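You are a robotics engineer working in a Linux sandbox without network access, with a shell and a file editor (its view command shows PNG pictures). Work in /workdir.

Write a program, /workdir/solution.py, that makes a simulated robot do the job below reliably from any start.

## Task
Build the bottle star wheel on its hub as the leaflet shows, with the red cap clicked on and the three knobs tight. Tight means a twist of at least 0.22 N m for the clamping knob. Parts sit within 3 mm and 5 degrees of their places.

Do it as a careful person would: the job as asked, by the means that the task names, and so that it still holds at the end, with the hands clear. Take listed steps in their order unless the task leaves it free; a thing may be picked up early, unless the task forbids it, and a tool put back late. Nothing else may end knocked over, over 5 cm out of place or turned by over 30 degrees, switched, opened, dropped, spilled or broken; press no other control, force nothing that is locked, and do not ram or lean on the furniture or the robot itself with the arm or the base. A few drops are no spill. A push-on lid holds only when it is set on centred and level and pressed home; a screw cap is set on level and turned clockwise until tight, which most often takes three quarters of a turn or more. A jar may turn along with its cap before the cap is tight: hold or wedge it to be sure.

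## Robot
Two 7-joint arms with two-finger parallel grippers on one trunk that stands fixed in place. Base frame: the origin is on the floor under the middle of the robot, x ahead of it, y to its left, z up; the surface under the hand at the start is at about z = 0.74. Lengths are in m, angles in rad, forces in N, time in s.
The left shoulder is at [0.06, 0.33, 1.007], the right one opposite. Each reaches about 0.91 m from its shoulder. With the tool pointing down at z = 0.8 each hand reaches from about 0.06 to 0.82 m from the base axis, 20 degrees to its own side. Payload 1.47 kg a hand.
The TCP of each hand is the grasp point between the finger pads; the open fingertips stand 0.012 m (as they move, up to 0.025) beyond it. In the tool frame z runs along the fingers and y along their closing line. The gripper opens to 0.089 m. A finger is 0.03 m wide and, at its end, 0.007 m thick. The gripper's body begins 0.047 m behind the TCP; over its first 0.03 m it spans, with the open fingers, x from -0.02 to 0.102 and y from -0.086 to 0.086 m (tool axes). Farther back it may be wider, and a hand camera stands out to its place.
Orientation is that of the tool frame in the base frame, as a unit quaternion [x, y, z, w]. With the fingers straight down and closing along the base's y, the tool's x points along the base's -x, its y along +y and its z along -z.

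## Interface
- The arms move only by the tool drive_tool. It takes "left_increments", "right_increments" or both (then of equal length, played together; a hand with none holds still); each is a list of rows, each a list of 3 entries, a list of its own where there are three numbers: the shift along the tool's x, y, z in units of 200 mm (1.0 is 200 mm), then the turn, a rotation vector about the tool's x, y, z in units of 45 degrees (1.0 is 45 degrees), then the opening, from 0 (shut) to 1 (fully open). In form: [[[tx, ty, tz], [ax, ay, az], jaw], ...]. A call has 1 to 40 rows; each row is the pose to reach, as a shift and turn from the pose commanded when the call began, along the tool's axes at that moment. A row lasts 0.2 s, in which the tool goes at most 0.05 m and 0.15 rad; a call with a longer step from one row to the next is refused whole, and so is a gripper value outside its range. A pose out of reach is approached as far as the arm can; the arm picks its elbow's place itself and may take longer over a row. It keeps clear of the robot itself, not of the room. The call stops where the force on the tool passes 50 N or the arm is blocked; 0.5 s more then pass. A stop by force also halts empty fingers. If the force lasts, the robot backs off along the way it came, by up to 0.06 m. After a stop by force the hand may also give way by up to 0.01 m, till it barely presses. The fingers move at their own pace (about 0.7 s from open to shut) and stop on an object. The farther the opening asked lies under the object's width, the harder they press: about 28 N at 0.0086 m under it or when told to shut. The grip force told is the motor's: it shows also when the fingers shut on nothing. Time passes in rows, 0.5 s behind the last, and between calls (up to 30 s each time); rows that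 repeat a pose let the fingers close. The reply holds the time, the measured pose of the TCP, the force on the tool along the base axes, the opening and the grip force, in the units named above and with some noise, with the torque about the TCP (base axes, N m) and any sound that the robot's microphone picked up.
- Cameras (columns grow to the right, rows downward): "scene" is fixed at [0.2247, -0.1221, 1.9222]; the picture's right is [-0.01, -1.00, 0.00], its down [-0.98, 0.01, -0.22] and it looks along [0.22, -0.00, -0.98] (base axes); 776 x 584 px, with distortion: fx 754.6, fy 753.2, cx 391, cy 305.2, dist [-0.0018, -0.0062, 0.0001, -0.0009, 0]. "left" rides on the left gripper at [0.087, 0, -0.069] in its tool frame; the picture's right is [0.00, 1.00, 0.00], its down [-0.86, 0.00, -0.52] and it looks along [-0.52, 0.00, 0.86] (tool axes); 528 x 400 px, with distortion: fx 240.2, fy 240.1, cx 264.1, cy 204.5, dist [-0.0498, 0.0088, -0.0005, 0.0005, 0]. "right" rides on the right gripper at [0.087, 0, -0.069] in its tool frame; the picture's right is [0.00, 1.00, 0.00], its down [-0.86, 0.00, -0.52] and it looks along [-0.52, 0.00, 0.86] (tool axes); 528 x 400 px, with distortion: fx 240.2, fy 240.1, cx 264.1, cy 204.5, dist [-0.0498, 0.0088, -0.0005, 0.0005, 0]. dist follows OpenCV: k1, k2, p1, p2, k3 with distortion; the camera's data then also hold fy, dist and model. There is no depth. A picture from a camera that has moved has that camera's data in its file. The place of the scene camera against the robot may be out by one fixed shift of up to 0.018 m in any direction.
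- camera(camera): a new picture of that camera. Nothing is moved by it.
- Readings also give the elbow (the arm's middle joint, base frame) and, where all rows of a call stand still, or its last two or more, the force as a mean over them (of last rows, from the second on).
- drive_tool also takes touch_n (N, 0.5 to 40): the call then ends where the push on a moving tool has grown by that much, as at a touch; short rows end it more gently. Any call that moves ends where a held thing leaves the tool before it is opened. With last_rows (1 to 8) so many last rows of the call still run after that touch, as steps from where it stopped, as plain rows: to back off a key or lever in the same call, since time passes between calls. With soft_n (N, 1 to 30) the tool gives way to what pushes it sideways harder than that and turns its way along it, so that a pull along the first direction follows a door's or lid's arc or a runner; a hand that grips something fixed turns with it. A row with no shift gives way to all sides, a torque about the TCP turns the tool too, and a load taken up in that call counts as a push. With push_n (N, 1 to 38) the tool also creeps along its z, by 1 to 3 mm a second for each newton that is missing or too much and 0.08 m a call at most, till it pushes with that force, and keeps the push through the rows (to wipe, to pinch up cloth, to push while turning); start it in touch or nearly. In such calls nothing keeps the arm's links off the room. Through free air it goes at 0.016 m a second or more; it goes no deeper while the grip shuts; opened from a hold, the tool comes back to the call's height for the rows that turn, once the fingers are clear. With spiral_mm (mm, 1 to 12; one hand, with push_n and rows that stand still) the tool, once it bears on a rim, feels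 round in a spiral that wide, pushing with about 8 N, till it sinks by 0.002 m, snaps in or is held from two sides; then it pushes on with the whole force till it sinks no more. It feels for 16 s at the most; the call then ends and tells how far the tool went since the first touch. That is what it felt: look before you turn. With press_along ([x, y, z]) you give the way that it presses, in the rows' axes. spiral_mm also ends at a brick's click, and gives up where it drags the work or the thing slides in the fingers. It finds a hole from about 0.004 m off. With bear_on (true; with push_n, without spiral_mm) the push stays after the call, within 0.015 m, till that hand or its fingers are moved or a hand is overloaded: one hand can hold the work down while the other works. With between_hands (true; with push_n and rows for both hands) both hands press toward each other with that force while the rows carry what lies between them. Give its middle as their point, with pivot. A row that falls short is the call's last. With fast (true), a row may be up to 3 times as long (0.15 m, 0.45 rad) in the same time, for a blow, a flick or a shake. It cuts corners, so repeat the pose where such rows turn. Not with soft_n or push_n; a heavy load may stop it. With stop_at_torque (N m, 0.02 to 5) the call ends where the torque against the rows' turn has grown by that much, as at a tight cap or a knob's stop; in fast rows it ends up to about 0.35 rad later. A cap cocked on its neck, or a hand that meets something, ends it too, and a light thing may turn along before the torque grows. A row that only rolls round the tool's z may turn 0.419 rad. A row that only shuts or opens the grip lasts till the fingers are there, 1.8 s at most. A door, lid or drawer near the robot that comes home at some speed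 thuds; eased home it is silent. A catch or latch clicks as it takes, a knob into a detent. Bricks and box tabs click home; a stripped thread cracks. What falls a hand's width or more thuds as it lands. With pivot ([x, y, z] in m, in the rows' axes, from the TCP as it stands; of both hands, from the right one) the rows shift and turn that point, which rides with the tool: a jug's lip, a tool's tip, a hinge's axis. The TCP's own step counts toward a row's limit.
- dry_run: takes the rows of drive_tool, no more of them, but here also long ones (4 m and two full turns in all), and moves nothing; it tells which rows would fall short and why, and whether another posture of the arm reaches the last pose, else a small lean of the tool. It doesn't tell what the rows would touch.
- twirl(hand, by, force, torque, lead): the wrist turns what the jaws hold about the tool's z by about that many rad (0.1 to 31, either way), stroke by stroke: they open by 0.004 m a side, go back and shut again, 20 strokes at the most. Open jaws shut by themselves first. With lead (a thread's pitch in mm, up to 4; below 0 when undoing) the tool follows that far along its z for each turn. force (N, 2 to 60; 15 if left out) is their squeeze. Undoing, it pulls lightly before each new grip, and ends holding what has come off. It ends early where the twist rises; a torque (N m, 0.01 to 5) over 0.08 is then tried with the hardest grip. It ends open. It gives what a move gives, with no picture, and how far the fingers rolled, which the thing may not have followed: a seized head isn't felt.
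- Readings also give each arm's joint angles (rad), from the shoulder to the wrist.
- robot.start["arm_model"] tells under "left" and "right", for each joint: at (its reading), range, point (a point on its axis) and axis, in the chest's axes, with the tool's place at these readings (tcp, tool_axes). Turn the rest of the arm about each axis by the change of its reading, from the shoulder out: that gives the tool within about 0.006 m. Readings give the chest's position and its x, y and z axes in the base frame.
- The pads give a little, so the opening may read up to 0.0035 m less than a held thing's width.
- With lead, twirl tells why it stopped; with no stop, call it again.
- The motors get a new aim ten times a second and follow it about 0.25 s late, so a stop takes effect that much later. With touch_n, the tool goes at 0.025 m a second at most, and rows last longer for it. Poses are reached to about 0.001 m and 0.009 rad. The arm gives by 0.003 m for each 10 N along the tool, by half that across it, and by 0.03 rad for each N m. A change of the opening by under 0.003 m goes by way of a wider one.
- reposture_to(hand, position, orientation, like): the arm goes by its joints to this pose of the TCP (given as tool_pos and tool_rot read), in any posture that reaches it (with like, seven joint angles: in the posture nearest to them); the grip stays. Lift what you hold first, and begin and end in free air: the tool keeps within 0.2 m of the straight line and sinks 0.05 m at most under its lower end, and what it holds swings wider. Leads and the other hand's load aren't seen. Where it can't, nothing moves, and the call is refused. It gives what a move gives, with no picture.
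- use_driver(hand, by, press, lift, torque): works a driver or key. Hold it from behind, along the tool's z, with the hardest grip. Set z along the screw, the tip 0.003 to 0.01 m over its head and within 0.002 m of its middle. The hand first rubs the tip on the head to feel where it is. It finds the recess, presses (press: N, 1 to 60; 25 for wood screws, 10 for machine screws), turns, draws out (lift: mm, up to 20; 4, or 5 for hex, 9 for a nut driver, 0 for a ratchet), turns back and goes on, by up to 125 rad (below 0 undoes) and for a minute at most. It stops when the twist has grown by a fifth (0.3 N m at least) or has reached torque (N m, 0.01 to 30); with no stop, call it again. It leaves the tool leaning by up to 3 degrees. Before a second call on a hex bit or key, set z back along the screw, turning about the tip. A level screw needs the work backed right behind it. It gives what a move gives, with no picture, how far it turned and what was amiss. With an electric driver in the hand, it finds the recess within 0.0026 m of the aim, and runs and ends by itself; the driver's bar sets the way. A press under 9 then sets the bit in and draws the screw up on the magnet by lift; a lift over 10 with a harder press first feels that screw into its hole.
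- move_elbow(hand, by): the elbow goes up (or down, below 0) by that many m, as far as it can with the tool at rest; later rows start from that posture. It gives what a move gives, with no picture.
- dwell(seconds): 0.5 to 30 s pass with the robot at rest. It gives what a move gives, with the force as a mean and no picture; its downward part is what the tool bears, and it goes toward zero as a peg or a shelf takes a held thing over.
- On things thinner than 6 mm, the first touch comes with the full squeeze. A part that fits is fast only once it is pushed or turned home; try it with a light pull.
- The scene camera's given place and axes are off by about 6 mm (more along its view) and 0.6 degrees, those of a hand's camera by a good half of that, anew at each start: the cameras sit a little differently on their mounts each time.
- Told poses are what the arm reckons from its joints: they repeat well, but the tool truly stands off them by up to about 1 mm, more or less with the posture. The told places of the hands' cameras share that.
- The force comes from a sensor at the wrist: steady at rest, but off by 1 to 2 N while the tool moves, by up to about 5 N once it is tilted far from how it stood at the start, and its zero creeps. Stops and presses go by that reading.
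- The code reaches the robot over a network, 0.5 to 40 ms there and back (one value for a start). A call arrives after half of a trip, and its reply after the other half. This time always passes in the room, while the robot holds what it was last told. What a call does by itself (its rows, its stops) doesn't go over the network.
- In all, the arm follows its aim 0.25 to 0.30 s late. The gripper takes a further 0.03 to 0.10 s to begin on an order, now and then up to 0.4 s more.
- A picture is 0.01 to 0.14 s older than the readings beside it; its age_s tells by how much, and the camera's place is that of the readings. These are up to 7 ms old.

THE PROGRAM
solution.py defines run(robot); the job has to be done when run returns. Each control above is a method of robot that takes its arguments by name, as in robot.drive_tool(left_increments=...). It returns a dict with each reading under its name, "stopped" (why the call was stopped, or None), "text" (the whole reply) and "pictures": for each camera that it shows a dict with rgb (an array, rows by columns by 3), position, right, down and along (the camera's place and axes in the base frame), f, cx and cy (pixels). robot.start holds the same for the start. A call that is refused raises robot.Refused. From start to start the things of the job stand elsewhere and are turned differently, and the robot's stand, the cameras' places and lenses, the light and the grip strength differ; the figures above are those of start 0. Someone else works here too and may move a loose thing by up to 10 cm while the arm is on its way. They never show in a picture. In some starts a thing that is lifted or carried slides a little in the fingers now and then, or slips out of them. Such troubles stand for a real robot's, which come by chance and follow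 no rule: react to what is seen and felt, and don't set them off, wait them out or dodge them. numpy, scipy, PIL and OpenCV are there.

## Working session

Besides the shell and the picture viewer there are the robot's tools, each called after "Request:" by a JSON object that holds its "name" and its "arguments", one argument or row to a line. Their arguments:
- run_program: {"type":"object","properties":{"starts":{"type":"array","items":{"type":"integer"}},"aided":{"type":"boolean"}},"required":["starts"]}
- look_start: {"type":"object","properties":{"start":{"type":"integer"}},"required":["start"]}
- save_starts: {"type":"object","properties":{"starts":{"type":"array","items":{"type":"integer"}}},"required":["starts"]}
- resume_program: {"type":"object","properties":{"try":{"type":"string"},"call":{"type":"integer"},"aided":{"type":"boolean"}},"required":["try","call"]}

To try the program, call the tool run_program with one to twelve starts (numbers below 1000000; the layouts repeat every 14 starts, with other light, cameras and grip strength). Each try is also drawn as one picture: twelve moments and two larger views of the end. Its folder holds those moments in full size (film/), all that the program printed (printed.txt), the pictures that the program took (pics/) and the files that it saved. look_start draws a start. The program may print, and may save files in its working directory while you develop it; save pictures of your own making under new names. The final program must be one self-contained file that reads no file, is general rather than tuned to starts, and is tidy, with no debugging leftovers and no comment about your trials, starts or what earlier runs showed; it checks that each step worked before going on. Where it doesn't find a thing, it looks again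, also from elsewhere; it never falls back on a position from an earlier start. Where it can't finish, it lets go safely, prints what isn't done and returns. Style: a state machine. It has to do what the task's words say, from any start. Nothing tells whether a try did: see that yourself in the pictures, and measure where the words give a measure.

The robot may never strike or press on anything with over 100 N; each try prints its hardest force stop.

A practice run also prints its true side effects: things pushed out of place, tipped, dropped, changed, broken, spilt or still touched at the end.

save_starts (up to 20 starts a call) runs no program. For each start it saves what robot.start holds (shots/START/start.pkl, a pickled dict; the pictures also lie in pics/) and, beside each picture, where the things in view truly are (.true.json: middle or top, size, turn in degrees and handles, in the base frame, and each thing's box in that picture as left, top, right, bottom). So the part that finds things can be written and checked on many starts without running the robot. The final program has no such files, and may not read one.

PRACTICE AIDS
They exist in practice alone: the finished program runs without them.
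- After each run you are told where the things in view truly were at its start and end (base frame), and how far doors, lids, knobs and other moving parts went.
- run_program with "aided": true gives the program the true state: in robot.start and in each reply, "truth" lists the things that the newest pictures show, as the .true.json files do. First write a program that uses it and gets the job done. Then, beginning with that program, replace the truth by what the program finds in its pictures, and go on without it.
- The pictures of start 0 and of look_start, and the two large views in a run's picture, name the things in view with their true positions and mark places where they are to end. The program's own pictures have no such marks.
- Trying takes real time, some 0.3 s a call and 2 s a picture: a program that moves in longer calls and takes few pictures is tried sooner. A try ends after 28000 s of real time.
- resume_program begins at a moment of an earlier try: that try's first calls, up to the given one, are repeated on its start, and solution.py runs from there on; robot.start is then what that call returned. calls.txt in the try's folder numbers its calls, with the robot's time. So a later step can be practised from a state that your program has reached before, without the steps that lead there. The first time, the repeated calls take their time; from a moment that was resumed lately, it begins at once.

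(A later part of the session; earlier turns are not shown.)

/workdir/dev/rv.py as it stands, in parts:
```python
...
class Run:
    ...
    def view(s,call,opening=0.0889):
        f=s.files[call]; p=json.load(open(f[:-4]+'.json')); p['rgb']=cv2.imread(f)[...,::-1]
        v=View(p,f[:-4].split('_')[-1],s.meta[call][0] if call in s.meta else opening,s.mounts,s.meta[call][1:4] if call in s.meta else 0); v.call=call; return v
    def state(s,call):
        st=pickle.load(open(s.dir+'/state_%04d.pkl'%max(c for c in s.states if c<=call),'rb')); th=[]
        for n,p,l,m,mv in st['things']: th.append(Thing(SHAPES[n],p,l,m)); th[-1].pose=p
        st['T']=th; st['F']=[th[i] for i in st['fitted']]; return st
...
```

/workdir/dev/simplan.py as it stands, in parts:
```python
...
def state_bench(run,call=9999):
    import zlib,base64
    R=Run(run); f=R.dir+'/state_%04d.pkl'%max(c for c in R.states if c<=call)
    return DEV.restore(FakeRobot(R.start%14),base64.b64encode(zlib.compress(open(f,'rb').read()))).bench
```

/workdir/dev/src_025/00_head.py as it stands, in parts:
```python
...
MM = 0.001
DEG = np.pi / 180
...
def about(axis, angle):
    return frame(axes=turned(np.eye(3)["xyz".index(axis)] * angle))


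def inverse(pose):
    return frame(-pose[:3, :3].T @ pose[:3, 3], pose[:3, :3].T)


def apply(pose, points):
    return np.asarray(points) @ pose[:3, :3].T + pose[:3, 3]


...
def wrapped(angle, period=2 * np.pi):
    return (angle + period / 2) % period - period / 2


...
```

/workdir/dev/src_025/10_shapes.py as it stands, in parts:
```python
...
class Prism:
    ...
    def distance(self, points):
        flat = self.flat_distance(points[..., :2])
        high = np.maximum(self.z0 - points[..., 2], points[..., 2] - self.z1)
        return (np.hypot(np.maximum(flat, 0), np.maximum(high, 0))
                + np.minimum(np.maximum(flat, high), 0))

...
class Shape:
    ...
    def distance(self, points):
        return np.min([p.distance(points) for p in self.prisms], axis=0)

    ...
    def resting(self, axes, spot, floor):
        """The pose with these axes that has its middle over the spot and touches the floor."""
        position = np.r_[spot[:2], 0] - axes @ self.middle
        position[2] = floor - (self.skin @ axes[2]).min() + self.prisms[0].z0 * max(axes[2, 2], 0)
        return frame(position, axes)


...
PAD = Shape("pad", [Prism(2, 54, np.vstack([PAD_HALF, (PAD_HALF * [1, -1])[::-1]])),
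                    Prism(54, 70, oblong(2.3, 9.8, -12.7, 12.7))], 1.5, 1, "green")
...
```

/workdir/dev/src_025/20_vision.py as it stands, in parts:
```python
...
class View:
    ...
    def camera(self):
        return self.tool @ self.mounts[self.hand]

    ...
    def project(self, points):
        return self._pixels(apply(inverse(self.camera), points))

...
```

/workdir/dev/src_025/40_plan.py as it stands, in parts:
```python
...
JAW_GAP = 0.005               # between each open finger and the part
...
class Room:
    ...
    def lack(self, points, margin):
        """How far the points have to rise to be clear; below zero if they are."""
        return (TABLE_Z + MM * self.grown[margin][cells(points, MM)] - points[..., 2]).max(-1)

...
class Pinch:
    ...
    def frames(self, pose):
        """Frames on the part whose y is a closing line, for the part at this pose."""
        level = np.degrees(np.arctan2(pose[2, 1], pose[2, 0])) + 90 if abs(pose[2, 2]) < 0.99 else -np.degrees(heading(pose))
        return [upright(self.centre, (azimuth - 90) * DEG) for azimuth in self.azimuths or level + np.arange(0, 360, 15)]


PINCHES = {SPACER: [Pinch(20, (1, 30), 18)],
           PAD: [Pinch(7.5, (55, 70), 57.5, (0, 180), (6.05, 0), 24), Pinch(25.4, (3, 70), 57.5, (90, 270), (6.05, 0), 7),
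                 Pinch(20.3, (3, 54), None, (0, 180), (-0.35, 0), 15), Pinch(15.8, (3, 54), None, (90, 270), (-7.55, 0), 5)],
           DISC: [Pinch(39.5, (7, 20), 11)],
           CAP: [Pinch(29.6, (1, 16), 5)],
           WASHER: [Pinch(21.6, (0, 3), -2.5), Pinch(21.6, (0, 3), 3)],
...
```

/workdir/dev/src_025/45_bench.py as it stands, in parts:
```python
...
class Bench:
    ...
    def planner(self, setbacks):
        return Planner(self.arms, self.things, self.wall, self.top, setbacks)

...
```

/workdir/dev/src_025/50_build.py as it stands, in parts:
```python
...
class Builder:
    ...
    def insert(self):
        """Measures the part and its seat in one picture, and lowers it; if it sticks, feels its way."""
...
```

```bash
cd /workdir; cat > /tmp/f2.py <<'EOF'
_n=__name__; __name__='x'; exec(open('/workdir/dev/simplan.py').read())
b=state_bench('026_start16',1053); P=b.planner(0)
t=[t for t in b.things if t.loose and t.shape is PAD][0]
room=P.room(t); shape=PAD; thing=t
offsets=np.array(list(product(np.arange(-40, 41, 2), np.arange(-70, 71, 2)))) * MM
for pinch in PINCHES[shape]:
    gaps = pinch.width / 2 + np.array([MM, JAW_GAP + MM, JAW_GAP + 0.007])
    tips = np.array(list(product(np.linspace(-0.016, 0.016, 5), [*gaps, *-gaps], (0, -0.006, -0.013, -0.025))))
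    for slant, rest in product(np.arange(-180, 180, 15), (0,)):
        tool = about("y", np.pi + slant * DEG)
        if not -47 < wrapped(slant + rest, 360) < 62: continue
        patch = pinch.patch @ tool[np.ix_((0, 2), (0, 2))] - offsets[:, None]
        covered = (np.abs(patch[..., 0]) < 0.014) & (patch[..., 1] < -0.5 * MM) & (patch[..., 1] > -0.03)
        usable = covered.sum(1) >= 3
        patch, covered, places = patch[usable], covered[usable], np.insert(offsets[usable], 1, 0, 1)
        for k,base in enumerate(pinch.frames(thing.pose)):
            source, axes = thing.pose @ base @ tool, (about("y", rest * DEG) @ inverse(base))[:3, :3]
            tilts = np.array([np.degrees(np.arctan2(source[2, 0], -source[2, 2])), wrapped(slant + rest, 360)])
            if abs(source[2, 1]) > 0.5 or not -47 < tilts[0] < 62: continue
            fingers, landed = tips + places[:, None], shape.resting(axes, np.zeros(2), 0) @ base @ tool
            out=[]
            for m in (-1.5,-0.5,0.5):
                free = (room.lack(apply(source, fingers), 3) < m * MM) & (apply(landed, fingers)[..., 2].min(1) > 2 * MM)
                free[free] = shape.distance(apply(base @ tool, fingers[free])).min(1, initial=1) > 0.3 * MM
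                out.append(covered.sum(1)[free].max(initial=0))
            print(pinch.width, k, tilts.round(), out)
EOF
python3 /tmp/f2.py; grep -h "PLAN.*pad.*table" runs/0{17,20,21,25,26}_*/log.txt | cut -c1-190 | grep -v "90. \] table" 
```

```text
0.0075 1 [ 45. -45.] [np.int64(22), np.int64(24), np.int64(24)]
0.0075 1 [ 60. -30.] [np.int64(23), np.int64(24), np.int64(26)]
0.0075 0 [-45.  45.] [np.int64(22), np.int64(24), np.int64(24)]
0.0075 0 [-30.  60.] [np.int64(15), np.int64(15), np.int64(15)]
0.020300000000000002 1 [ 45. -45.] [np.int64(15), np.int64(15), np.int64(20)]
0.020300000000000002 1 [ 60. -30.] [np.int64(16), np.int64(20), np.int64(25)]
0.020300000000000002 0 [-45.  45.] [np.int64(15), np.int64(15), np.int64(20)]
0.020300000000000002 0 [-30.  60.] [np.int64(17), np.int64(23), np.int64(28)]
318 533 PLAN right pad [ 354.9 36. 750.5 -178.7 88.9] -> [426. -86. 740. 137.1 0. ] table w 25.4 droop 0 tool [404.7 -12.5 771.3 -42.9 136.1]
358 590 PLAN left pad [504.8 237.4 739.4 54.6 0.1] -> [498. -50. 740. 54.6 0. ] table w 25.4 droop 0 tool [ 508.3 242.4 814.3 -125.4 179.9]
398 652 PLAN left pad [371. 328.8 739.9 -4.4 0. ] -> [462. -68. 740. -4.4 0. ] table w 20.3 droop 0 tool [370.6 328.9 798.9 -94.4 180. ]
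109 192 PLAN left pad [520. 42.5 739. 18.6 0. ] -> [462. 130. 740. 18.6 0. ] table w 25.4 droop 0 tool [ 525.8 44.4 813.9 -161.4 180. ]
356 609 PLAN left pad [434.4 307.1 754. 52.3 93.7] -> [462. 130. 740. 61.1 0. ] table w 20.3 droop 0 tool [457.9 282.2 775.2 -28.9 144. ]
320 522 PLAN left pad [539.9 293.5 739.6 -9.1 0. ] -> [516. 76. 740. -9.1 0. ] table w 20.3 droop 0 tool [539.6 293.5 798.6 -99.1 180. ]
362 584 PLAN left pad [473.4 350.6 739.6 62.4 0. ] -> [480. 94. 740. 62.4 0. ] table w 25.4 droop 0 tool [ 476.3 356.1 814.5 -117.6 180. ]
115 203 PLAN left pad [ 446.4 -16. 739.2 -164.6 0. ] -> [ 498. -194. 740. -164.6 0. ] table w 25.4 droop 0 tool [440.5 -17.7 814.1 15.4 180. ]
357 577 PLAN left pad [587.6 226.9 739.3 -33.9 0.1] -> [534. -14. 740. -33.9 0. ] table w 20.3 droop 0 tool [587.3 227. 798.3 56.1 179.9]
401 643 PLAN left pad [ 584.5 285. 739.4 -102. 0. ] -> [ 534. -14. 740. -102. 0.] table w 20.3 droop 0 tool [584.5 285.3 798.4 -12. 180. ]
441 705 PLAN left pad [ 471.4 301. 739.6 -178.6 0. ] -> [ 534. -14. 740. -178.6 0. ] table w 25.4 droop 0 tool [465.3 300.9 814.4 1.4 180. ]
350 629 PLAN left pad [ 378.4 334.3 740.3 -128.6 0. ] -> [ 498. 40. 740. -128.6 0. ] table w 25.4 droop 0 tool [374.6 329.5 815.2 51.4 180. ] tilt 0.00426
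156 268 PLAN right pad [425.9 -71.4 739.2 -72.2 0.1] -> [ 462. -374. 740. -72.2 0. ] table w 25.4 droop 0 tool [427.8 -77.2 814.1 107.8 179.9] tilt 0.0398
361 607 PLAN left pad [ 597.5 384.1 740.3 -170.4 0.1] -> [ 498. 40. 740. -170.4 0. ] table w 25.4 droop 0 tool [591.5 383.1 815.1 9.6 179.9] tilt 0.0523
401 669 PLAN left pad [ 377.6 434.9 740.2 -156.7 0.1] -> [ 498. 40. 740. -156.7 0. ] table w 25.4 droop 0 tool [371.9 432.5 815. 23.3 179.9] tilt 0.0486
117 216 PLAN left pad [ 446.1 -16.1 739.7 -164.8 0.1] -> [ 498. -194. 740. -164.8 0. ] table w 25.4 droop 0 tool [440.2 -17.7 814.6 15.2 179.9] tilt 0.0469
356 602 PLAN left pad [ 353.6 495.3 740.4 -173. 0. ] -> [ 462. 166. 740. -173. 0.] table w 20.3 droop 0 tool [353.9 495.4 799.3 -83. 180. ] tilt 0.0316
110 203 PLAN left pad [ 501.9 -130.7 740.1 149.5 0.6] -> [570. 40. 740. 149.5 0. ] table w 25.4 droop 0 tool [ 496.3 -127. 814.9 -30.5 179.4] tilt 0.496
384 664 PLAN right pad [758. -92.5 739.6 68.2 0. ] -> [588. 40. 740. 68.2 0. ] table w 25.4 droop 0 tool [759. -90. 814.1 68.2 165. ] tilt 15
395 682 PLAN right pad [758.1 -92.5 739.2 67.4 0. ] -> [588. 40. 740. 67.4 0. ] table w 25.4 droop 0 tool [759.1 -90. 813.7 67.4 165. ] tilt 15
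408 703 PLAN right pad [758.2 -92.1 740.3 67.6 0. ] -> [588. 40. 740. 67.6 0. ] table w 25.4 droop 0 tool [759.2 -89.6 814.8 67.6 165. ] tilt 15
419 720 PLAN left pad [423.8 332. 738.9 -62. 0. ] -> [534. 22. 740. -62. 0.] table w 20.3 droop 0 tool [ 428.1 334.7 796.5 -152. 165. ] tilt 15
469 800 PLAN right pad [758.2 -92.4 738.8 67.4 0. ] -> [588. 40. 740. 67.4 0. ] table w 25.4 droop 0 tool [759.2 -89.9 813.4 67.4 165. ] tilt 15
480 816 PLAN right pad [758.2 -92.2 740. 67.5 0. ] -> [588. 40. 740. 67.5 0. ] table w 25.4 droop 0 tool [759.2 -89.7 814.6 67.5 165. ] tilt 15
493 837 PLAN right pad [758.1 -92.2 739.5 67.3 0. ] -> [588. 40. 740. 67.3 0. ] table w 25.4 droop 0 tool [759.1 -89.7 814. 67.3 165. ] tilt 15
504 853 PLAN left pad [727.8 272.6 738.8 -11.3 0. ] -> [588. 40. 740. -41.3 0. ] table w 20.3 droop 0 tool [ 726.4 267.7 796.4 -101.3 165. ] tilt -15
545 919 PLAN right pad [758.2 -92.4 739.7 67.5 0. ] -> [588. 40. 740. 67.5 0. ] table w 25.4 droop 0 tool [759.2 -89.9 814.3 67.5 165. ] tilt 15
558 940 PLAN right pad [758. -92.1 739. 67.6 0. ] -> [588. 40. 740. 67.6 0. ] table w 25.4 droop 0 tool [759. -89.6 813.5 67.6 165. ] tilt 15
571 962 PLAN right pad [758.3 -92.3 739.2 67.3 0. ] -> [588. 40. 740. 67.3 0. ] table w 25.4 droop 0 tool [759.3 -89.8 813.7 67.3 165. ] tilt 15
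582 979 PLAN right pad [757.9 -92.3 738.8 67.2 0. ] -> [588. 40. 740. 67.2 0. ] table w 25.4 droop 0 tool [759. -89.9 813.3 67.2 165. ] tilt 15
595 1000 PLAN right pad [758. -92.2 739.7 66.9 0. ] -> [588. 40. 740. 66.9 0. ] table w 25.4 droop 0 tool [759. -89.8 814.2 66.9 165. ] tilt 15
111 198 PLAN left pad [520.7 42.1 739. 18.3 0. ] -> [462. 130. 740. 18.3 0. ] table w 25.4 droop 0 tool [526.4 44. 813.9 18.3 180. ] tilt 0.00459
370 617 PLAN right pad [436.7 307.6 751.1 52.2 90. ] -> [462. 130. 740. 70.6 0. ] table w 7.5 droop 0 tool [494. 260.7 775. 160.6 131.8] tilt 41.8
246 405 PLAN left pad [417.6 48.7 739.6 44.9 0. ] -> [390. 220. 740. 74.9 0. ] table w 25.4 droop 0 tool [421.8 53. 814.4 44.9 180. ] tilt 0.0129
146 288 PLAN left pad [431.5 16.8 739.5 -26.9 0. ] -> [ 354. -248. 740. -26.9 0. ] table w 20.3 droop 0 tool [431.2 16.9 798.5 63.1 180. ] tilt 0.012
342 595 PLAN right pad [ 355.1 122.9 749.7 -121.3 90. ] -> [480. -32. 740. 59.9 0. ] table w 15.8 droop 0 tool [311.4 149. 777.5 149.9 150. ] tilt -30
357 626 PLAN right pad [ 353.4 123. 749.8 -120.3 90. ] -> [480. -32. 740. 60.6 0. ] table w 15.8 droop 0 tool [309.9 149.5 777.5 150.6 150. ] tilt -30
369 657 PLAN right pad [ 353.7 123.3 750.5 -119.9 90. ] -> [480. -32. 740. 60.7 0. ] table w 15.8 droop 0 tool [310.2 149.7 778.2 150.7 149.9] tilt -30
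381 687 PLAN right pad [ 353.5 123.1 750.3 -120.3 90. ] -> [ 480. -32. 740. -147.1 0. ] table w 15.8 droop 0 tool [311.5 148.6 774.6 -27.1 120. ] tilt 59.9
391 710 PLAN right pad [ 353.6 123. 750.3 -119.8 90. ] -> [480. -32. 740. 60.3 0. ] table w 15.8 droop 0 tool [309.9 149.2 778.1 150.3 150. ] tilt -30
527 930 PLAN left pad [338.1 104.6 748.8 -9.8 62.1] -> [444. 22. 740. -44.7 0. ] table w 20.3 droop 0 tool [331.1 128.1 781.4 75.3 156.4] tilt -14.8
693 1223 PLAN right pad [ 674.2 -391.3 749.5 -4.8 90. ] -> [ 678. -356. 740. 85.1 0. ] table w 15.8 droop 0 tool [ 678. -340.5 777.3 85.1 150. ] tilt -30
443 742 PLAN left pad [ 391. 232.1 752.1 -179.5 85.5] -> [ 426. 112. 740. -122.6 0. ] table w 15.8 droop 0 tool [ 371.7 187.3 783.6 -122.6 153.4] tilt -25.1
471 786 PLAN left pad [419.4 99. 750.4 153.2 90. ] -> [ 408. 94. 740. -117.6 0. ] table w 15.8 droop 0 tool [ 396. 53.7 778.1 -117.6 150. ] tilt -30
475 800 PLAN left pad [ 422.1 103.9 749.3 -100.6 89.3] -> [ 408. 94. 740. -117.7 0. ] table w 15.8 droop 0 tool [ 398.4 59.2 777.7 -117.7 150.7] tilt -29.3
109 192 PLAN left pad [ 501.5 -130.6 741. 149.4 0. ] -> [570. 40. 740. 149.4 0. ] table w 20.3 droop 0 tool [ 501.8 -130.7 800. -120.6 180. ] tilt 0.046
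126 218 PLAN right pad [757.6 -92.4 738.7 67.9 0. ] -> [ 606. -338. 740. 67.9 0. ] table w 20.3 droop 0 tool [752.8 -90.8 796.4 157.9 165. ] tilt -15
659 1107 PLAN left pad [727.2 272.7 738.9 -11. 0. ] -> [588. 40. 740. -11. 0.] table w 25.4 droop 0 tool [733.1 271.6 813.8 -11. 180. ] tilt 0.0257
697 1167 PLAN left pad [423. 332.1 740.3 -61.8 0. ] -> [534. 22. 740. -61.8 0. ] table w 25.4 droop 0 tool [425.9 326.7 815.2 118.2 180. ] tilt 0.00796
360 642 PLAN right pad [338.2 104.5 747.7 -10. 61.9] -> [ 444. 22. 740. -100.1 0. ] table w 20.3 droop 0 tool [330.8 124.2 778.8 79.9 161.6] tilt -0.219
400 706 PLAN left pad [ 378.9 333.8 739.5 -128.9 0. ] -> [ 498. 40. 740. -128.9 0. ] table w 25.4 droop 0 tool [375.1 329.1 814.4 51.1 180. ] tilt 0.028
337 588 PLAN right pad [ 356.2 35.6 751.2 -134.5 90. ] -> [426. -86. 740. 136.6 0. ] table w 25.4 droop 0 tool [388.5 4.1 771.5 -43.4 150. ] tilt -30
375 642 PLAN left pad [506.1 237.1 739.5 54.8 0. ] -> [480. -68. 740. 54.8 0. ] table w 25.4 droop 0 tool [ 509.6 242.1 814.4 -125.2 180. ] tilt 0.0214
416 708 PLAN left pad [372.3 328.4 740. -4.5 0. ] -> [480. -68. 740. -4.5 0. ] table w 20.3 droop 0 tool [372. 328.4 799. -94.5 180. ] tilt 0.0103
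359 566 PLAN left pad [539.5 293.9 739.4 -8.7 0. ] -> [462. 112. 740. -8.7 0. ] table w 20.3 droop 0 tool [539.1 294. 798.4 81.3 180. ] tilt 0.00788
400 634 PLAN left pad [473. 351.1 739.6 62.8 0. ] -> [462. 112. 740. 62.8 0. ] table w 20.3 droop 0 tool [472.8 350.8 798.6 -27.2 180. ] tilt 0.0165
146 250 PLAN right pad [417.3 49.1 739.9 44.7 0. ] -> [426. 238. 740. 44.7 0. ] table w 20.3 droop 0 tool [417.1 48.9 798.9 134.7 180. ] tilt 0.0207
130 228 PLAN right pad [432.1 16.2 739.6 -27. 0. ] -> [ 354. -248. 740. -27. 0.] table w 25.4 droop 0 tool [437.5 13.4 814.4 153. 180. ] tilt 0.00965
362 615 PLAN left pad [ 222.5 204.8 739.9 -174.8 0. ] -> [ 426. 94. 740. -174.8 0. ] table w 25.4 droop 0 tool [ 219.9 204.6 814.4 -174.8 165. ] tilt 15
400 666 PLAN left pad [259.5 412.9 739.4 176.8 0. ] -> [426. 94. 740. 176.8 0. ] table w 20.3 droop 0 tool [260.2 418. 797. -93.2 165. ] tilt 15
118 209 PLAN left pad [ 501.2 -131. 739.4 149.4 0.5] -> [552. 22. 740. 149.4 0. ] table w 25.4 droop 0 tool [ 495.7 -127.3 814.2 -30.6 179.5] tilt 0.404
136 234 PLAN right pad [757.4 -92.1 739.5 68.3 0. ] -> [ 606. -338. 740. 68.3 0. ] table w 20.3 droop 0 tool [752.5 -90.6 797.1 158.3 165. ] tilt -15
265 473 PLAN right pad [511.2 -69.9 739.3 75.4 0. ] -> [ 534. -320. 740. 75.4 0. ] table w 20.3 droop 0 tool [511. -70.2 798.3 -14.6 180. ] tilt 0.0328
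283 499 PLAN right pad [552.4 21.4 740.1 149.4 0.6] -> [570. 40. 740. 149.4 0. ] table w 25.4 droop 0 tool [547.8 24. 815. 149.4 179.4] tilt 0.572
301 525 PLAN right pad [ 497.7 1.9 738.9 -160.6 0.1] -> [ 516. 22. 740. -160.6 0. ] table w 25.4 droop 0 tool [491.9 -0.1 813.8 19.4 179.9] tilt 0.0761
479 798 PLAN left pad [726.6 272.5 738.7 -11.4 0. ] -> [588. 40. 740. -11.4 0. ] table w 25.4 droop 0 tool [732.5 271.3 813.5 -11.4 180. ] tilt 0.0331
520 866 PLAN left pad [422.4 332.1 739.5 -62.1 0. ] -> [552. 22. 740. -62.1 0. ] table w 25.4 droop 0 tool [425.2 326.8 814.4 -62.1 180. ] tilt 0.0336
362 615 PLAN right pad [ 511.2 -49.5 750.6 -120.7 90. ] -> [480. -32. 740. -89.9 0. ] table w 15.8 droop 0 tool [467.8 -22.7 778.3 150.1 150. ] tilt -30
397 679 PLAN left pad [391.8 329.3 739.2 66.3 0. ] -> [534. -14. 740. 66.3 0. ] table w 25.4 droop 0 tool [ 394.2 334.8 814. -113.7 180. ] tilt 0.0198
439 747 PLAN left pad [523.8 363.9 739.3 -40.7 0. ] -> [534. -14. 740. -40.7 0. ] table w 20.3 droop 0 tool [523.5 364.1 798.3 49.3 180. ] tilt 0.0144
117 204 PLAN left pad [520.2 42.7 738.9 18.1 0. ] -> [462. 130. 740. 18.1 0. ] table w 25.4 droop 0 tool [ 526. 44.6 813.7 -161.9 180. ] tilt 0.0223
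628 1079 PLAN right pad [437. 307.7 750.8 52.3 90. ] -> [408. 184. 740. 101.7 0. ] table w 7.5 droop 0 tool [494.1 260.4 774.6 161.7 131.4] tilt 41.4
1216 2090 PLAN right pad [ 429. 146.5 753.4 -102.2 90. ] -> [ 462. 130. 740. -101.4 0. ] table w 20.3 droop 0 tool [473.4 136.8 772.1 -11.4 150. ] tilt -30
1276 2196 PLAN right pad [426.4 137.6 753.4 -96.3 90. ] -> [462. 130. 740. -91. 0.] table w 20.3 droop 0 tool [458.9 130.9 774.4 -1. 148.7] tilt -29.6
202 328 PLAN right pad [425.5 -72.2 739. -72.3 0. ] -> [408. 22. 740. -72.3 0. ] table w 25.4 droop 0 tool [427.3 -77.9 813.9 107.7 180. ] tilt 0.0174
231 371 PLAN right pad [406. -49.5 750.7 2.4 90. ] -> [408. 94. 740. 6.2 0. ] table w 15.8 droop 0 tool [ 411.3 -100.2 778.5 -83.8 150. ] tilt -30
589 957 PLAN left pad [428.3 32.5 750.5 144.8 90. ] -> [ 408. 4. 740. -126.2 0. ] table w 15.8 droop 0 tool [ 399.4 -9.5 778.3 -126.2 150. ] tilt -30
631 1027 PLAN right pad [ 363. 125.2 750.4 -161.3 90. ] -> [ 444. 22. 740. -179.8 0. ] table w 7.5 droop 0 tool [388.7 55.7 774.3 90.2 131.8] tilt 41.8
120 212 PLAN left pad [ 446.6 -16.1 740.2 -165. 0. ] -> [ 498. -194. 740. -165. 0.] table w 25.4 droop 0 tool [440.7 -17.7 815.1 15. 180. ] tilt 0.0316
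570 1012 PLAN left pad [ 533.2 -197. 751.7 93.7 90. ] -> [ 498. -194. 740. -67. 0.] table w 20.3 droop 0 tool [ 486.2 -209.1 776.8 173. 144.9] tilt -28.2
608 1074 PLAN left pad [483.8 370.9 750.4 134.4 90. ] -> [462. 148. 740. 45. 0.] table w 15.8 droop 0 tool [520.2 406.6 778.2 45. 150. ] tilt -30
309 526 PLAN right pad [495.9 156.6 739.3 -7.2 0. ] -> [534. -14. 740. -7.2 0. ] table w 25.4 droop 0 tool [501.9 155.8 814.1 -7.2 180. ] tilt 0.0299
452 793 PLAN left pad [397.7 158.8 749.7 107.4 79.6] -> [408. 94. 740. 129.6 0. ] table w 20.3 droop 0 tool [ 369.7 136.9 776.9 -170.4 150. ] tilt -17
491 851 PLAN right pad [435.1 182.9 746.3 159.4 63.1] -> [426. 112. 740. -48.8 0. ] table w 25.4 droop 0 tool [378.8 200.8 784.5 161.2 161.9] tilt -18.1
511 888 PLAN right pad [444.3 179.6 746.8 161.8 66.1] -> [462. 130. 740. -47.7 0. ] table w 25.4 droop 0 tool [406.5 191.4 770.8 162.3 158.9] tilt -21.1
576 998 PLAN left pad [447.8 142.8 750.9 147.7 90. ] -> [ 426. 112. 740. -123.2 0. ] table w 15.8 droop 0 tool [ 421.5 99.1 778.6 -123.2 149.9] tilt -30
456 772 PLAN left pad [ 456.5 482. 739.6 -111.5 0.1] -> [ 516. 130. 740. -111.5 0. ] table w 25.4 droop 0 tool [454.4 476.3 814.5 68.5 179.9] tilt 0.0407
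496 833 PLAN left pad [ 354.9 497.6 739.9 -173.3 0. ] -> [ 516. 130. 740. -173.3 0. ] table w 25.4 droop 0 tool [348.9 496.9 814.8 6.7 180. ] tilt 0.0366
```

```bash
cd /workdir; cat dev/fuzz.py; cat dev/replay.py | head -40; cat dev/crop.py
```

```text
# drop a part at a random place/attitude at its stage of the build and see if the planner can fit it
_n=__name__; __name__='x'; exec(open('/workdir/dev/simplan.py').read()); __name__=_n
import copy
ATT={PAD:[('up',0,0),('face',90,0),('back',90,180),('side',90,70),('side',90,-70)],KNOB:[('up',0,0),('lie',72,0),('inv',180,0)],SPACER:[('up',0,0),('lie',90,0)],
     CAP:[('up',0,0),('lie',90,0),('inv',180,0)],WASHER:[('up',0,0)],DISC:[('up',0,0)]}
def step(b):
    plan=b.planner(0).next_move(b.seats()); t=plan.thing; b.arms.sort(key=lambda a:a is not plan.arm); t.pose=plan.goal
    if plan.seat: b.count_as_fitted(t,plan.seat)
    else: t.moves+=1
    return plan
def drop(b,t,rng,far):
    name,tilt,roll=ATT[t.shape][rng.integers(len(ATT[t.shape]))]
    others=b.others(t); H=cv2.dilate(relief(others),round_brush(1))
    while True:
        spot=b.hub.middle[:2]+rng.uniform(-1,1,2)*(0.2,far)
        axes=(upright(0,rng.uniform(0,6.3))@about('y',tilt*DEG)@about('z',roll*DEG))[:3,:3]
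        pose=t.shape.resting(axes,spot,TABLE_Z); sk=apply(pose,t.shape.dense); under=H[cells(sk,MM)]
        if not b.top[cells(sk,Finder.CELL)].all(): continue
        if under.max()==0: where='table'; break
        if under.max()-np.percentile(under,25)<0.001: pose=shifted(pose,UP*under.max()); where='on%.0f'%(under.max()*1e3); break
    t.pose=pose; t.moves=0; return '%s %s %s d(%.0f,%.0f) yaw %.0f'%(t.shape.name,name,where,*(spot-b.hub.middle[:2])*1e3,heading(pose)/DEG)
for arg in sys.argv[1:]:
    L,seed=map(int,arg.split(':')); rng=np.random.default_rng(seed*100+L); b=bench_of(L); n=0; bad=0; T0=time.time()
    for t in b.things:
        if t.loose: t.pose=nudged(t.pose,np.r_[rng.normal(0,0.8*MM,3),rng.normal(0,0.4*DEG,3)])
    try:
      while b.seats():
        shape=b.seats()[0].shape; parts=[t for t in b.things if t.loose and t.shape is shape]
        if not parts: break
        if len(parts)==1 and shape in ATT and shape is not DISC:
            for k in range(3):
                c=copy.copy(b); c.things=[copy.copy(t) for t in b.things]; c.fitted=[c.things[b.things.index(t)] for t in b.fitted]; c.arms=b.arms[:]
                t=c.things[b.things.index(parts[0])]; d=drop(c,t,rng,0.25); n+=1
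                try:
                    for m in range(9):
                        step(c)
                        if not t.loose: break
                    else: print(L,'LOOP',d); bad+=1
                except Trouble: print(L,'FAIL',d,'after',m,show(t.pose).round()); bad+=1
        step(b)
    except Trouble as e: print(L,'BASE FAIL',e,[show(t.pose).round() for t in parts])
    print(L,'done',n,bad,'%.0fs'%(time.time()-T0),flush=True)
# offline replay of the survey's finder on a run's sweep pictures
exec(open('/workdir/dev/rv.py').read())
import resource,re
def rss(): return resource.getrusage(resource.RUSAGE_SELF).ru_maxrss//1024
def nums(l): return [np.array(x.split(),float) for x in re.findall(r'\[([^\]]*)\]',l)]
def sweep_views(R):
    """sweep views with mounts and offsets from the log, and the hub"""
    first=R.lines(' large ')[0][0]; V=[R.view(c) for c in R.files if c<=first]
    for c,l in R.lines('calibrated'): R.mounts[l.split()[3]]=nudged(CAMERA,nums(l)[0]*1e-3)
    seen={l.split()[4]:nums(l)[0][:3]*1e-3 for c,l in R.lines('hub seen')}; hub=np.r_[np.mean(list(seen.values()),0)[:2],0.74]
    for v in V: v.tool=shifted(v.tool,hub-seen.get(v.hand,hub))
    return V,Thing(HUB,upright(hub))
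def large_of(V,hub):
    F=Finder(V,[hub]); things=[hub]
    for sh in (PLATE,PLATE,DISC,RAIL,TRAY,RISER,RISER):
        P,m=F.large(sh)
        if m>0.35: things.append(Thing(sh,P,sh not in FIXTURES,m)); F.explain(things[-1])
    return F,things
if __name__=='__main__':
  for name in sys.argv[1:]:
    R=Run(name); V,hub=sweep_views(R); t0=time.time(); F,things=large_of(V,hub)
    top,wall=F.ground(hub.middle)
    things+=F.gather(SMALL,cv2.dilate(np.uint8(top),round_brush(4))>0)
    print(name,rss(),'%.0fs'%(time.time()-t0),' '.join('%s:%.2f'%(t.shape.name[:3],t.merit) for t in things),flush=True)
    pickle.dump(([(t.shape.name,t.pose,t.loose,t.merit) for t in things],top,wall),open(f'/workdir/dev/cache/r_{name}.pkl','wb'))
# crop.py out  run:call_from:call_to:x,y,z(mm) ...   rows of crops round a point
_n=__name__; __name__='x'; exec(open('/workdir/dev/simplan.py').read())
rows=[]
for a in sys.argv[2:]:
    run,c0,c1,p=a.split(':'); R=Run(run); R.mounts.update(R.state(max(int(c1),R.states[0]))['mounts']); p=np.array(p.split(','),float)*1e-3; ims=[]
    for c in [c for c in R.files if int(c0)<=c<=int(c1)][-4:]:
        v=R.view(c); q=v.project(p); h=v.focal[0]*0.045/np.linalg.norm(v.camera[:3,3]-p); z=125/h
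        ims.append(cv2.warpAffine(v.rgb,np.array([[z,0,125-q[0]*z],[0,z,125-q[1]*z]]),(250,250),flags=cv2.INTER_CUBIC))
    rows.append(np.hstack(ims+[np.zeros((250,250,3),np.uint8)]*(4-len(ims))))
cv2.imwrite('/workdir/view/'+sys.argv[1],np.vstack(rows)[...,::-1])
```

```bash
cd /workdir; ls runs/026_start19 | grep -v state_ | head -20; grep -n "PLAN.*washer\|TROUBLE\|DROP\|small washer" runs/026_start19/log.txt | cut -d: -f2- | tail -32 | cut -c1-170
```

```text
calls.txt
film
film.png
log.txt
pics
printed.txt
solution.py
views.txt
114 169 small washer [380. 29.7 758.7 4.3 0. ] 0.789
114 169 small washer [380.1 -23.2 759.1 3. 0. ] 0.788
114 169 small washer [379.9 82.6 758.5 5.1 0. ] 0.772
130 225 DROP pad in set_down [441.38 -17.39 918.65] F [ 0.1 0.3 -0.2] Tq [-0.03 0. -0.02] op 26.1 21.2 None
132 228 TROUBLE the left arm did not arrive: the held thing left the tool 
154 281 DROP knob in set_down [707.82 68.59 888.76] F [ 0. -0.9 -0.3] Tq [ 0.07 -0.01 0.09] op 15.1 21.8 None
156 284 TROUBLE the right arm did not arrive: the held thing left the tool 
232 388 small washer [380. 29.6 758.6 12.3 0. ] 0.768
232 388 small washer [381. -23.8 758.6 8.8 0. ] 0.802
232 388 small washer [380. 82.6 758.6 6.6 0. ] 0.776
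254 471 DROP star plate in tip_plate [660.58 357.71 955.15] F [ 0.1 0.3 -2. ] Tq [ 0.06 -0.02 -0.02] op 28.1 22.1 None
256 474 TROUBLE the star plate was held up or lost on its way 
332 565 small washer [380. 29.8 759. 2. 0. ] 0.8
332 565 small washer [380.8 -23.6 758.9 3.6 0. ] 0.823
332 565 small washer [379.9 82.7 759. 1.3 0. ] 0.776
681 1178 DROP red cap in align [ 460.92 -137.41 880.46] F [ 0. -0.3 0. ] Tq [ 0.05 -0.03 -0.01] op 29.6 21.7 None
683 1180 TROUBLE the right arm did not arrive: the held thing left the tool 
714 1226 PLAN right washer [381.3 -23.6 759. 5.7 0. ] -> [621.9 -0.4 839.5 -0.1 0. ] seat w 21.6 droop 0 tool [381.3 -23.6 781.5 15. 180. ] tilt -0.00346
724 1243 DROP washer in align [381.22 -23.51 870.26] F [ 0. 0. -0.3] Tq [ 0. -0.02 -0.02] op 21.5 21.9 None
726 1245 TROUBLE the right arm did not arrive: the held thing left the tool 
801 1339 small washer [380. 29.4 758.7 6.6 0. ] 0.769
801 1339 small washer [380. 82.6 758.7 7.9 0. ] 0.773
837 1442 small washer [531.4 95.9 738.6 -3. 0. ] 0.302
837 1442 PLAN right washer [380. 29.4 758.7 6.6 0. ] -> [621.9 -0.4 839.5 -30.1 0. ] seat w 21.6 droop 0 tool [380. 29.4 781.1 45. 180. ] tilt -0.00147
846 1461 DROP washer in lift [379.92 30.49 810.56] F [ 0.2 -0.2 -0.2] Tq [ 0.03 0.01 -0.02] op 22.0 21.8 None
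848 1463 TROUBLE the washer was held up or lost on its way 
858 1481 small washer [379.4 28.7 759.2 -2.4 0. ] 0.832
858 1481 PLAN right washer [379.9 82.8 758.8 9.3 0. ] -> [621.9 -0.4 839.5 59.9 0. ] seat w 21.6 droop 0 tool [379.9 82.8 781.3 -45. 180. ] tilt -0.00145
880 1512 PLAN right washer [379.4 28.7 759.2 -2.4 0. ] -> [558.9 36. 839.5 -0.1 0. ] seat w 21.6 droop 0 tool [379.4 28.7 781.7 120. 180. ] tilt -0.000653
903 1540 TROUBLE there is no way to fit a washer 
1128 1955 small washer [ 366.7 -280.2 748.9 -0.9 47.6] 0.479
1128 1955 TROUBLE there is no way to fit a washer 
```

```bash
cd /workdir; ls runs/026_start19/film; python3 dev/crop.py a.png 026_start19:1040:1128:367,-280,749
```

```text
00_0s.png
01_49s.png
02_95s.png
03_162s.png
04_277s.png
05_466s.png
06_670s.png
07_974s.png
08_1140s.png
09_1416s.png
10_1654s.png
11_1966s.png
```

View /workdir/runs/026_start19/film.png

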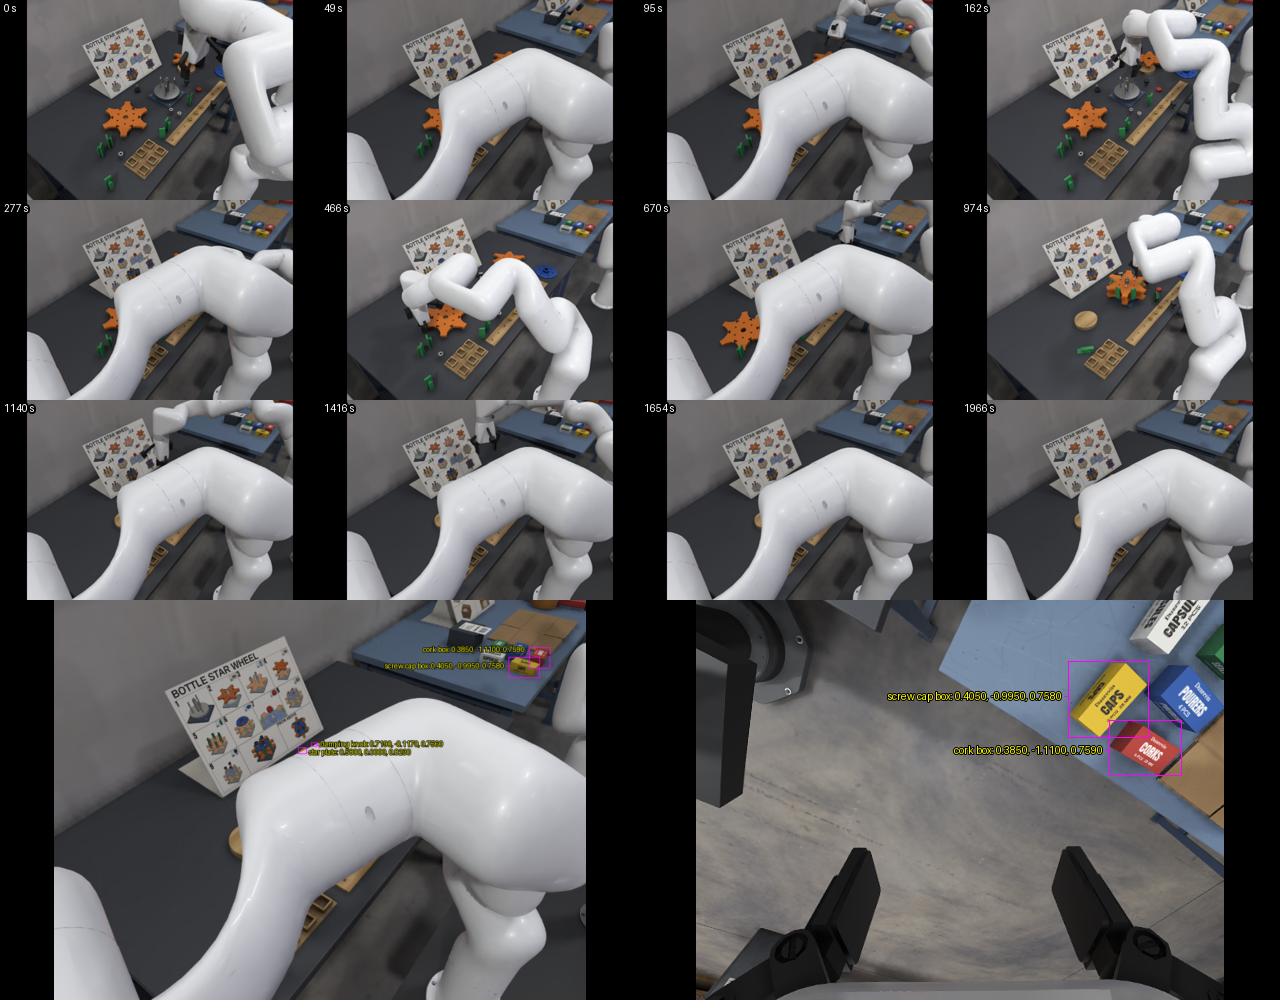

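```bash
cd /workdir; cat > dev/mosaic.py <<'EOF'
# mosaic.py run c0 c1 x0 x1 y0 y1 [z] : top-down mosaic (nearest view per pixel)
_n=__name__; __name__='x'; exec(open('/workdir/dev/simplan.py').read())
run,c0,c1,x0,x1,y0,y1=sys.argv[1],*map(int,sys.argv[2:8]); z=float(sys.argv[8]) if len(sys.argv)>8 else 742
R=Run(run); R.mounts.update(R.state(max(c1,R.states[0]))['mounts']); s=max((y1-y0)/1300,(x1-x0)/900)
X,Y=np.meshgrid(np.arange(x1,x0,-s),np.arange(y1,y0,-s),indexing='ij'); Pn=np.dstack([X,Y,0*X+z])*1e-3
best=np.full(X.shape,9.); out=np.zeros((*X.shape,3),np.uint8)
for c in [c for c in R.files if c0<=c<=c1]:
    v=R.view(c); q=v.project(Pn).astype(np.float32); d=np.linalg.norm(Pn-v.camera[:3,3],axis=2); ok=(cv2.remap(v.clear,q,None,cv2.INTER_NEAREST)>0)&(d<best)
    out[ok]=cv2.remap(v.rgb,q,None,cv2.INTER_CUBIC)[ok]; best[ok]=d[ok]
cv2.imwrite('/workdir/view/m.png',out[...,::-1])
EOF
python3 dev/mosaic.py 026_start19 727 801 200 800 -450 450
```

```text
(no output)
```

View /workdir/view/m.png

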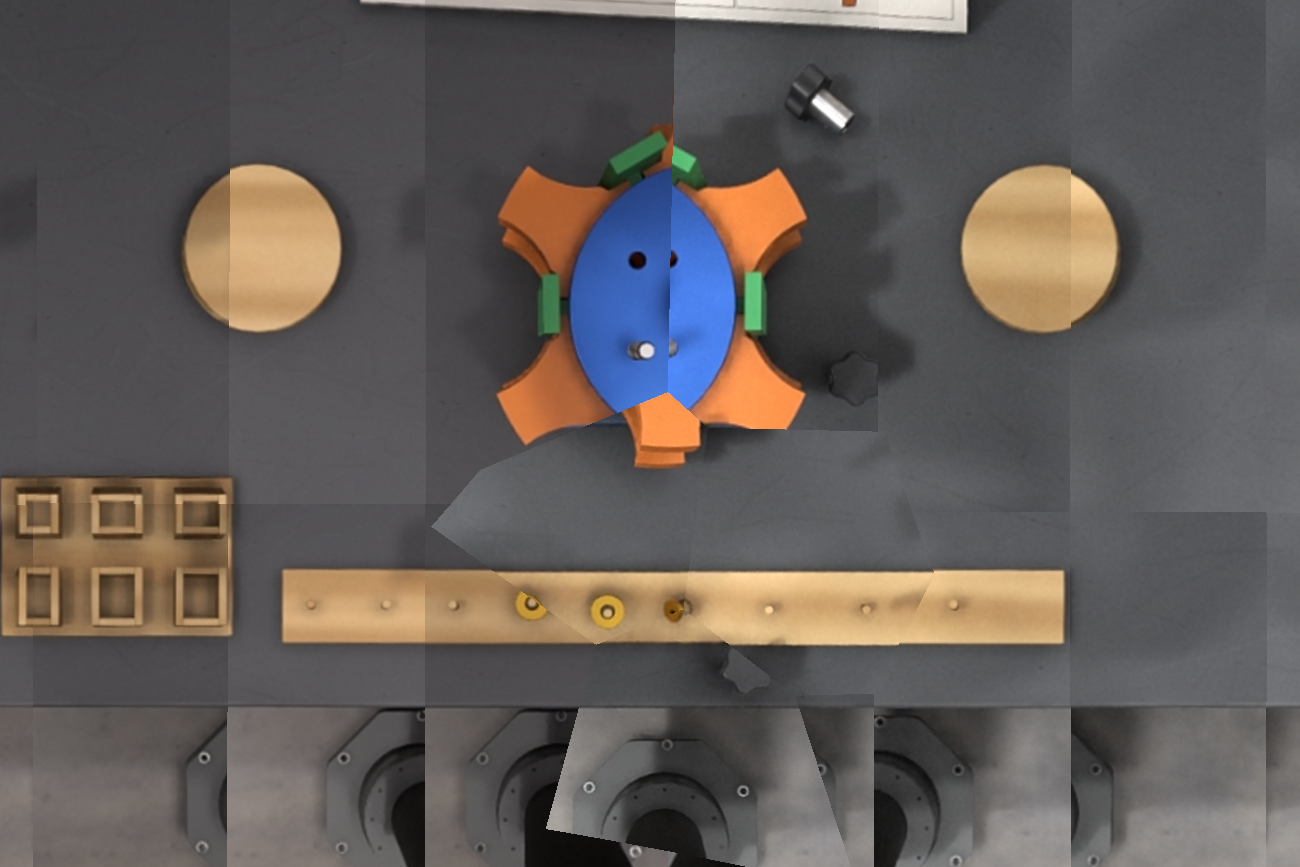

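```bash
cd /workdir; python3 dev/crop.py a.png 026_start19:727:736:380,-20,755 026_start19:848:858:380,0,755 026_start17:0:2000:400,-130,742 026_start21:0:2000:363,-83,745; grep -n "PLAN.*washer\|TROUBLE\|DROP w\|small washer" runs/026_start{17,21,24}/log.txt | awk '{split($1,a,":"); if (a[3]>600) print}' | cut -c14-150 | head -70
```

```text
t17/log.txt:542:680 1101 TROUBLE the right arm did not arrive: the held thing left the tool 
t17/log.txt:556:700 1134 TROUBLE the right arm did not arrive: stopped in row 9 (right hand): the held thing left the tool; the commanded
t17/log.txt:591:740 1189 TROUBLE the right arm did not arrive: the held thing left the tool 
t17/log.txt:620:770 1236 PLAN right washer [ 329.7 -173.2 757.8 -1.2 0. ] -> [ 571.5 -150.2 839.5 -0. 0. ] seat w 21.6 droop 0 tool [ 329
t17/log.txt:628:780 1252 DROP washer in align [ 399.31 -167.41 890.97] F [0.6 0.3 0.3] Tq [-0.04 0.09 0.02] op 22.1 27.8 None
t17/log.txt:631:782 1254 TROUBLE the right arm did not arrive: the held thing left the tool 
t17/log.txt:636:793 1270 small washer [329.7 -67.1 755.3 0.2 0. ] 0.561
t17/log.txt:638:793 1270 PLAN right washer [ 329.9 -120.3 757.9 3.9 0. ] -> [ 571.5 -150.2 839.5 -30. 0. ] seat w 21.6 droop 0 tool [ 329
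t17/log.txt:657:812 1295 PLAN right washer [329.7 -67.4 758.7 -0. 0. ] -> [ 508.5 -113.8 839.5 -0. 0. ] seat w 21.6 droop 0 tool [329.7 -
t17/log.txt:676:835 1323 PLAN right washer [329.7 -67.1 755.3 0.2 0. ] -> [ 508.5 -186.5 839.5 -30. 0. ] seat w 21.6 droop 0 tool [329.7 
t17/log.txt:679:839 1328 TROUBLE the washer is not where it was 
t17/log.txt:683:850 1348 small washer [ 399.7 -130.3 740.4 -2.2 0. ] 0.759
t17/log.txt:685:850 1348 TROUBLE there is no way to fit a washer 
t17/log.txt:699:918 1432 small washer [ 400.3 -130.5 739.7 -7.2 0. ] 0.8
t17/log.txt:729:918 1432 TROUBLE there is no way to fit a washer 
t17/log.txt:741:981 1508 small washer [ 399.8 -130.1 739.1 -2.9 0. ] 0.792
t17/log.txt:771:981 1508 TROUBLE there is no way to fit a washer 
t17/log.txt:783:1044 1583 small washer [ 399.9 -130.3 740. -8.7 0. ] 0.786
t17/log.txt:813:1044 1583 TROUBLE there is no way to fit a washer 
t17/log.txt:827:1111 1668 small washer [ 400.3 -130.6 740. -14.7 0. ] 0.819
t17/log.txt:857:1111 1668 TROUBLE there is no way to fit a washer 
t21/log.txt:473:623 1077 TROUBLE the right arm did not arrive: the held thing left the tool 
t21/log.txt:506:666 1141 TROUBLE the right arm did not arrive: the held thing left the tool 
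t21/log.txt:524:689 1170 PLAN right washer [329.7 -73.1 757.5 2.1 0. ] -> [571.7 -50. 839.5 0. 0. ] seat w 21.6 droop 0 tool [329.7 -73.1
t21/log.txt:532:699 1185 DROP washer in align [364.2 -68.97 874.9 ] F [ 0. -0.1 0.2] Tq [ 0.02 0.01 -0.01] op 21.8 27.5 None
t21/log.txt:535:701 1187 TROUBLE the right arm did not arrive: the held thing left the tool 
t21/log.txt:543:714 1206 small washer [362.2 -83. 740.8 -4. 0. ] 0.688
t21/log.txt:545:714 1206 PLAN right washer [329.8 -19.8 757.5 5.2 0. ] -> [571.7 -50. 839.5 0. 0. ] seat w 21.6 droop 0 tool [ 329.8 -19.
t21/log.txt:564:735 1237 PLAN right washer [329.5 33.5 756.5 -1.8 0. ] -> [508.7 -13.6 839.5 0. 0. ] seat w 21.6 droop 0 tool [329.5 33.5
t21/log.txt:598:774 1290 TROUBLE there is no way to fit a washer 
t21/log.txt:610:838 1364 small washer [362. -82.9 744.2 -11.1 25.7] 0.757
t21/log.txt:618:847 1394 small washer [362.1 -82.9 744.7 -20.4 28.3] 0.782
t21/log.txt:646:851 1403 TROUBLE there is no way to fit a washer 
t21/log.txt:660:919 1490 small washer [362. -82.8 743.7 -7.4 18.7] 0.74
t21/log.txt:667:927 1521 small washer [362.1 -82.8 744.5 -13.8 20.6] 0.758
t21/log.txt:696:934 1534 TROUBLE there is no way to fit a washer 
t21/log.txt:707:996 1606 small washer [362. -82.8 744. -2.9 23.5] 0.775
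t21/log.txt:714:1004 1635 small washer [362. -82.8 744.4 -6.5 19.9] 0.744
t21/log.txt:742:1008 1644 TROUBLE there is no way to fit a washer 
t21/log.txt:755:1072 1716 small washer [361.7 -83. 743.8 -1.5 18.3] 0.746
t21/log.txt:762:1080 1746 small washer [362.1 -82.9 743.9 -6. 20.2] 0.747
t21/log.txt:790:1084 1755 TROUBLE there is no way to fit a washer 
t21/log.txt:803:1151 1838 small washer [362. -83. 743.9 -10.8 22.5] 0.756
t21/log.txt:810:1159 1867 small washer [362.2 -82.8 744.3 -5.8 22.9] 0.754
t21/log.txt:839:1166 1880 TROUBLE there is no way to fit a washer 
t24/log.txt:525:652 1084 PLAN right washer [330.2 -73.3 758.6 -2.5 0. ] -> [572. -49.5 839.5 0. 0. ] seat w 21.6 droop 0 tool [ 330.2 -73
t24/log.txt:533:662 1100 DROP washer in align [536.12 -51.75 913.26] F [0.1 0. 0.5] Tq [0.02 0. 0.01] op 22.1 27.9 None
t24/log.txt:535:664 1102 TROUBLE the right arm did not arrive: the held thing left the tool 
t24/log.txt:553:743 1203 small washer [330.1 -19.8 758.6 -2.1 0. ] 0.744
t24/log.txt:554:743 1203 small washer [330.1 33.3 758.9 -2.5 0. ] 0.687
t24/log.txt:558:743 1203 small washer [774.9 98.6 743.5 -9.8 15.5] 0.378
t24/log.txt:604:796 1380 PLAN left washer [330.1 -19.8 758.6 -2.1 0. ] -> [572. -49.5 839.5 0. 0. ] seat w 21.6 droop 0 tool [ 330.1 -19.
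t24/log.txt:619:815 1410 TROUBLE the washer does not show in the fingers 
t24/log.txt:628:824 1421 PLAN left washer [330.1 33.3 758.9 -2.5 0. ] -> [572. -49.5 839.5 30. 0. ] seat w 21.6 droop 0 tool [330.1 33.3 
t24/log.txt:647:846 1450 PLAN left washer [330.8 -19.7 757.9 -0.4 0.5] -> [509. -13.2 839.5 0. 0. ] seat w 21.6 droop 0 tool [330.9 -19.8
t24/log.txt:689:950 1616 small washer [ 545.8 -287.2 759.5 5.5 31.2] 0.321
t24/log.txt:715:950 1616 TROUBLE there is no way to fit a washer 
t24/log.txt:810:1182 2055 small washer [504.7 -15.7 840.9 -3.1 0. ] 0.414
t24/log.txt:836:1182 2055 PLAN right washer [504.7 -15.7 840.9 -3.1 0. ] -> [509. -85.9 839.5 -90. 0. ] seat w 21.6 droop 0 tool [504.7 -
t24/log.txt:841:1188 2070 PLAN right washer [508.4 -12.9 836.1 -0.9 0.3] -> [509. -85.9 839.5 -60. 0. ] seat w 21.6 droop 0 tool [508.3 -
```

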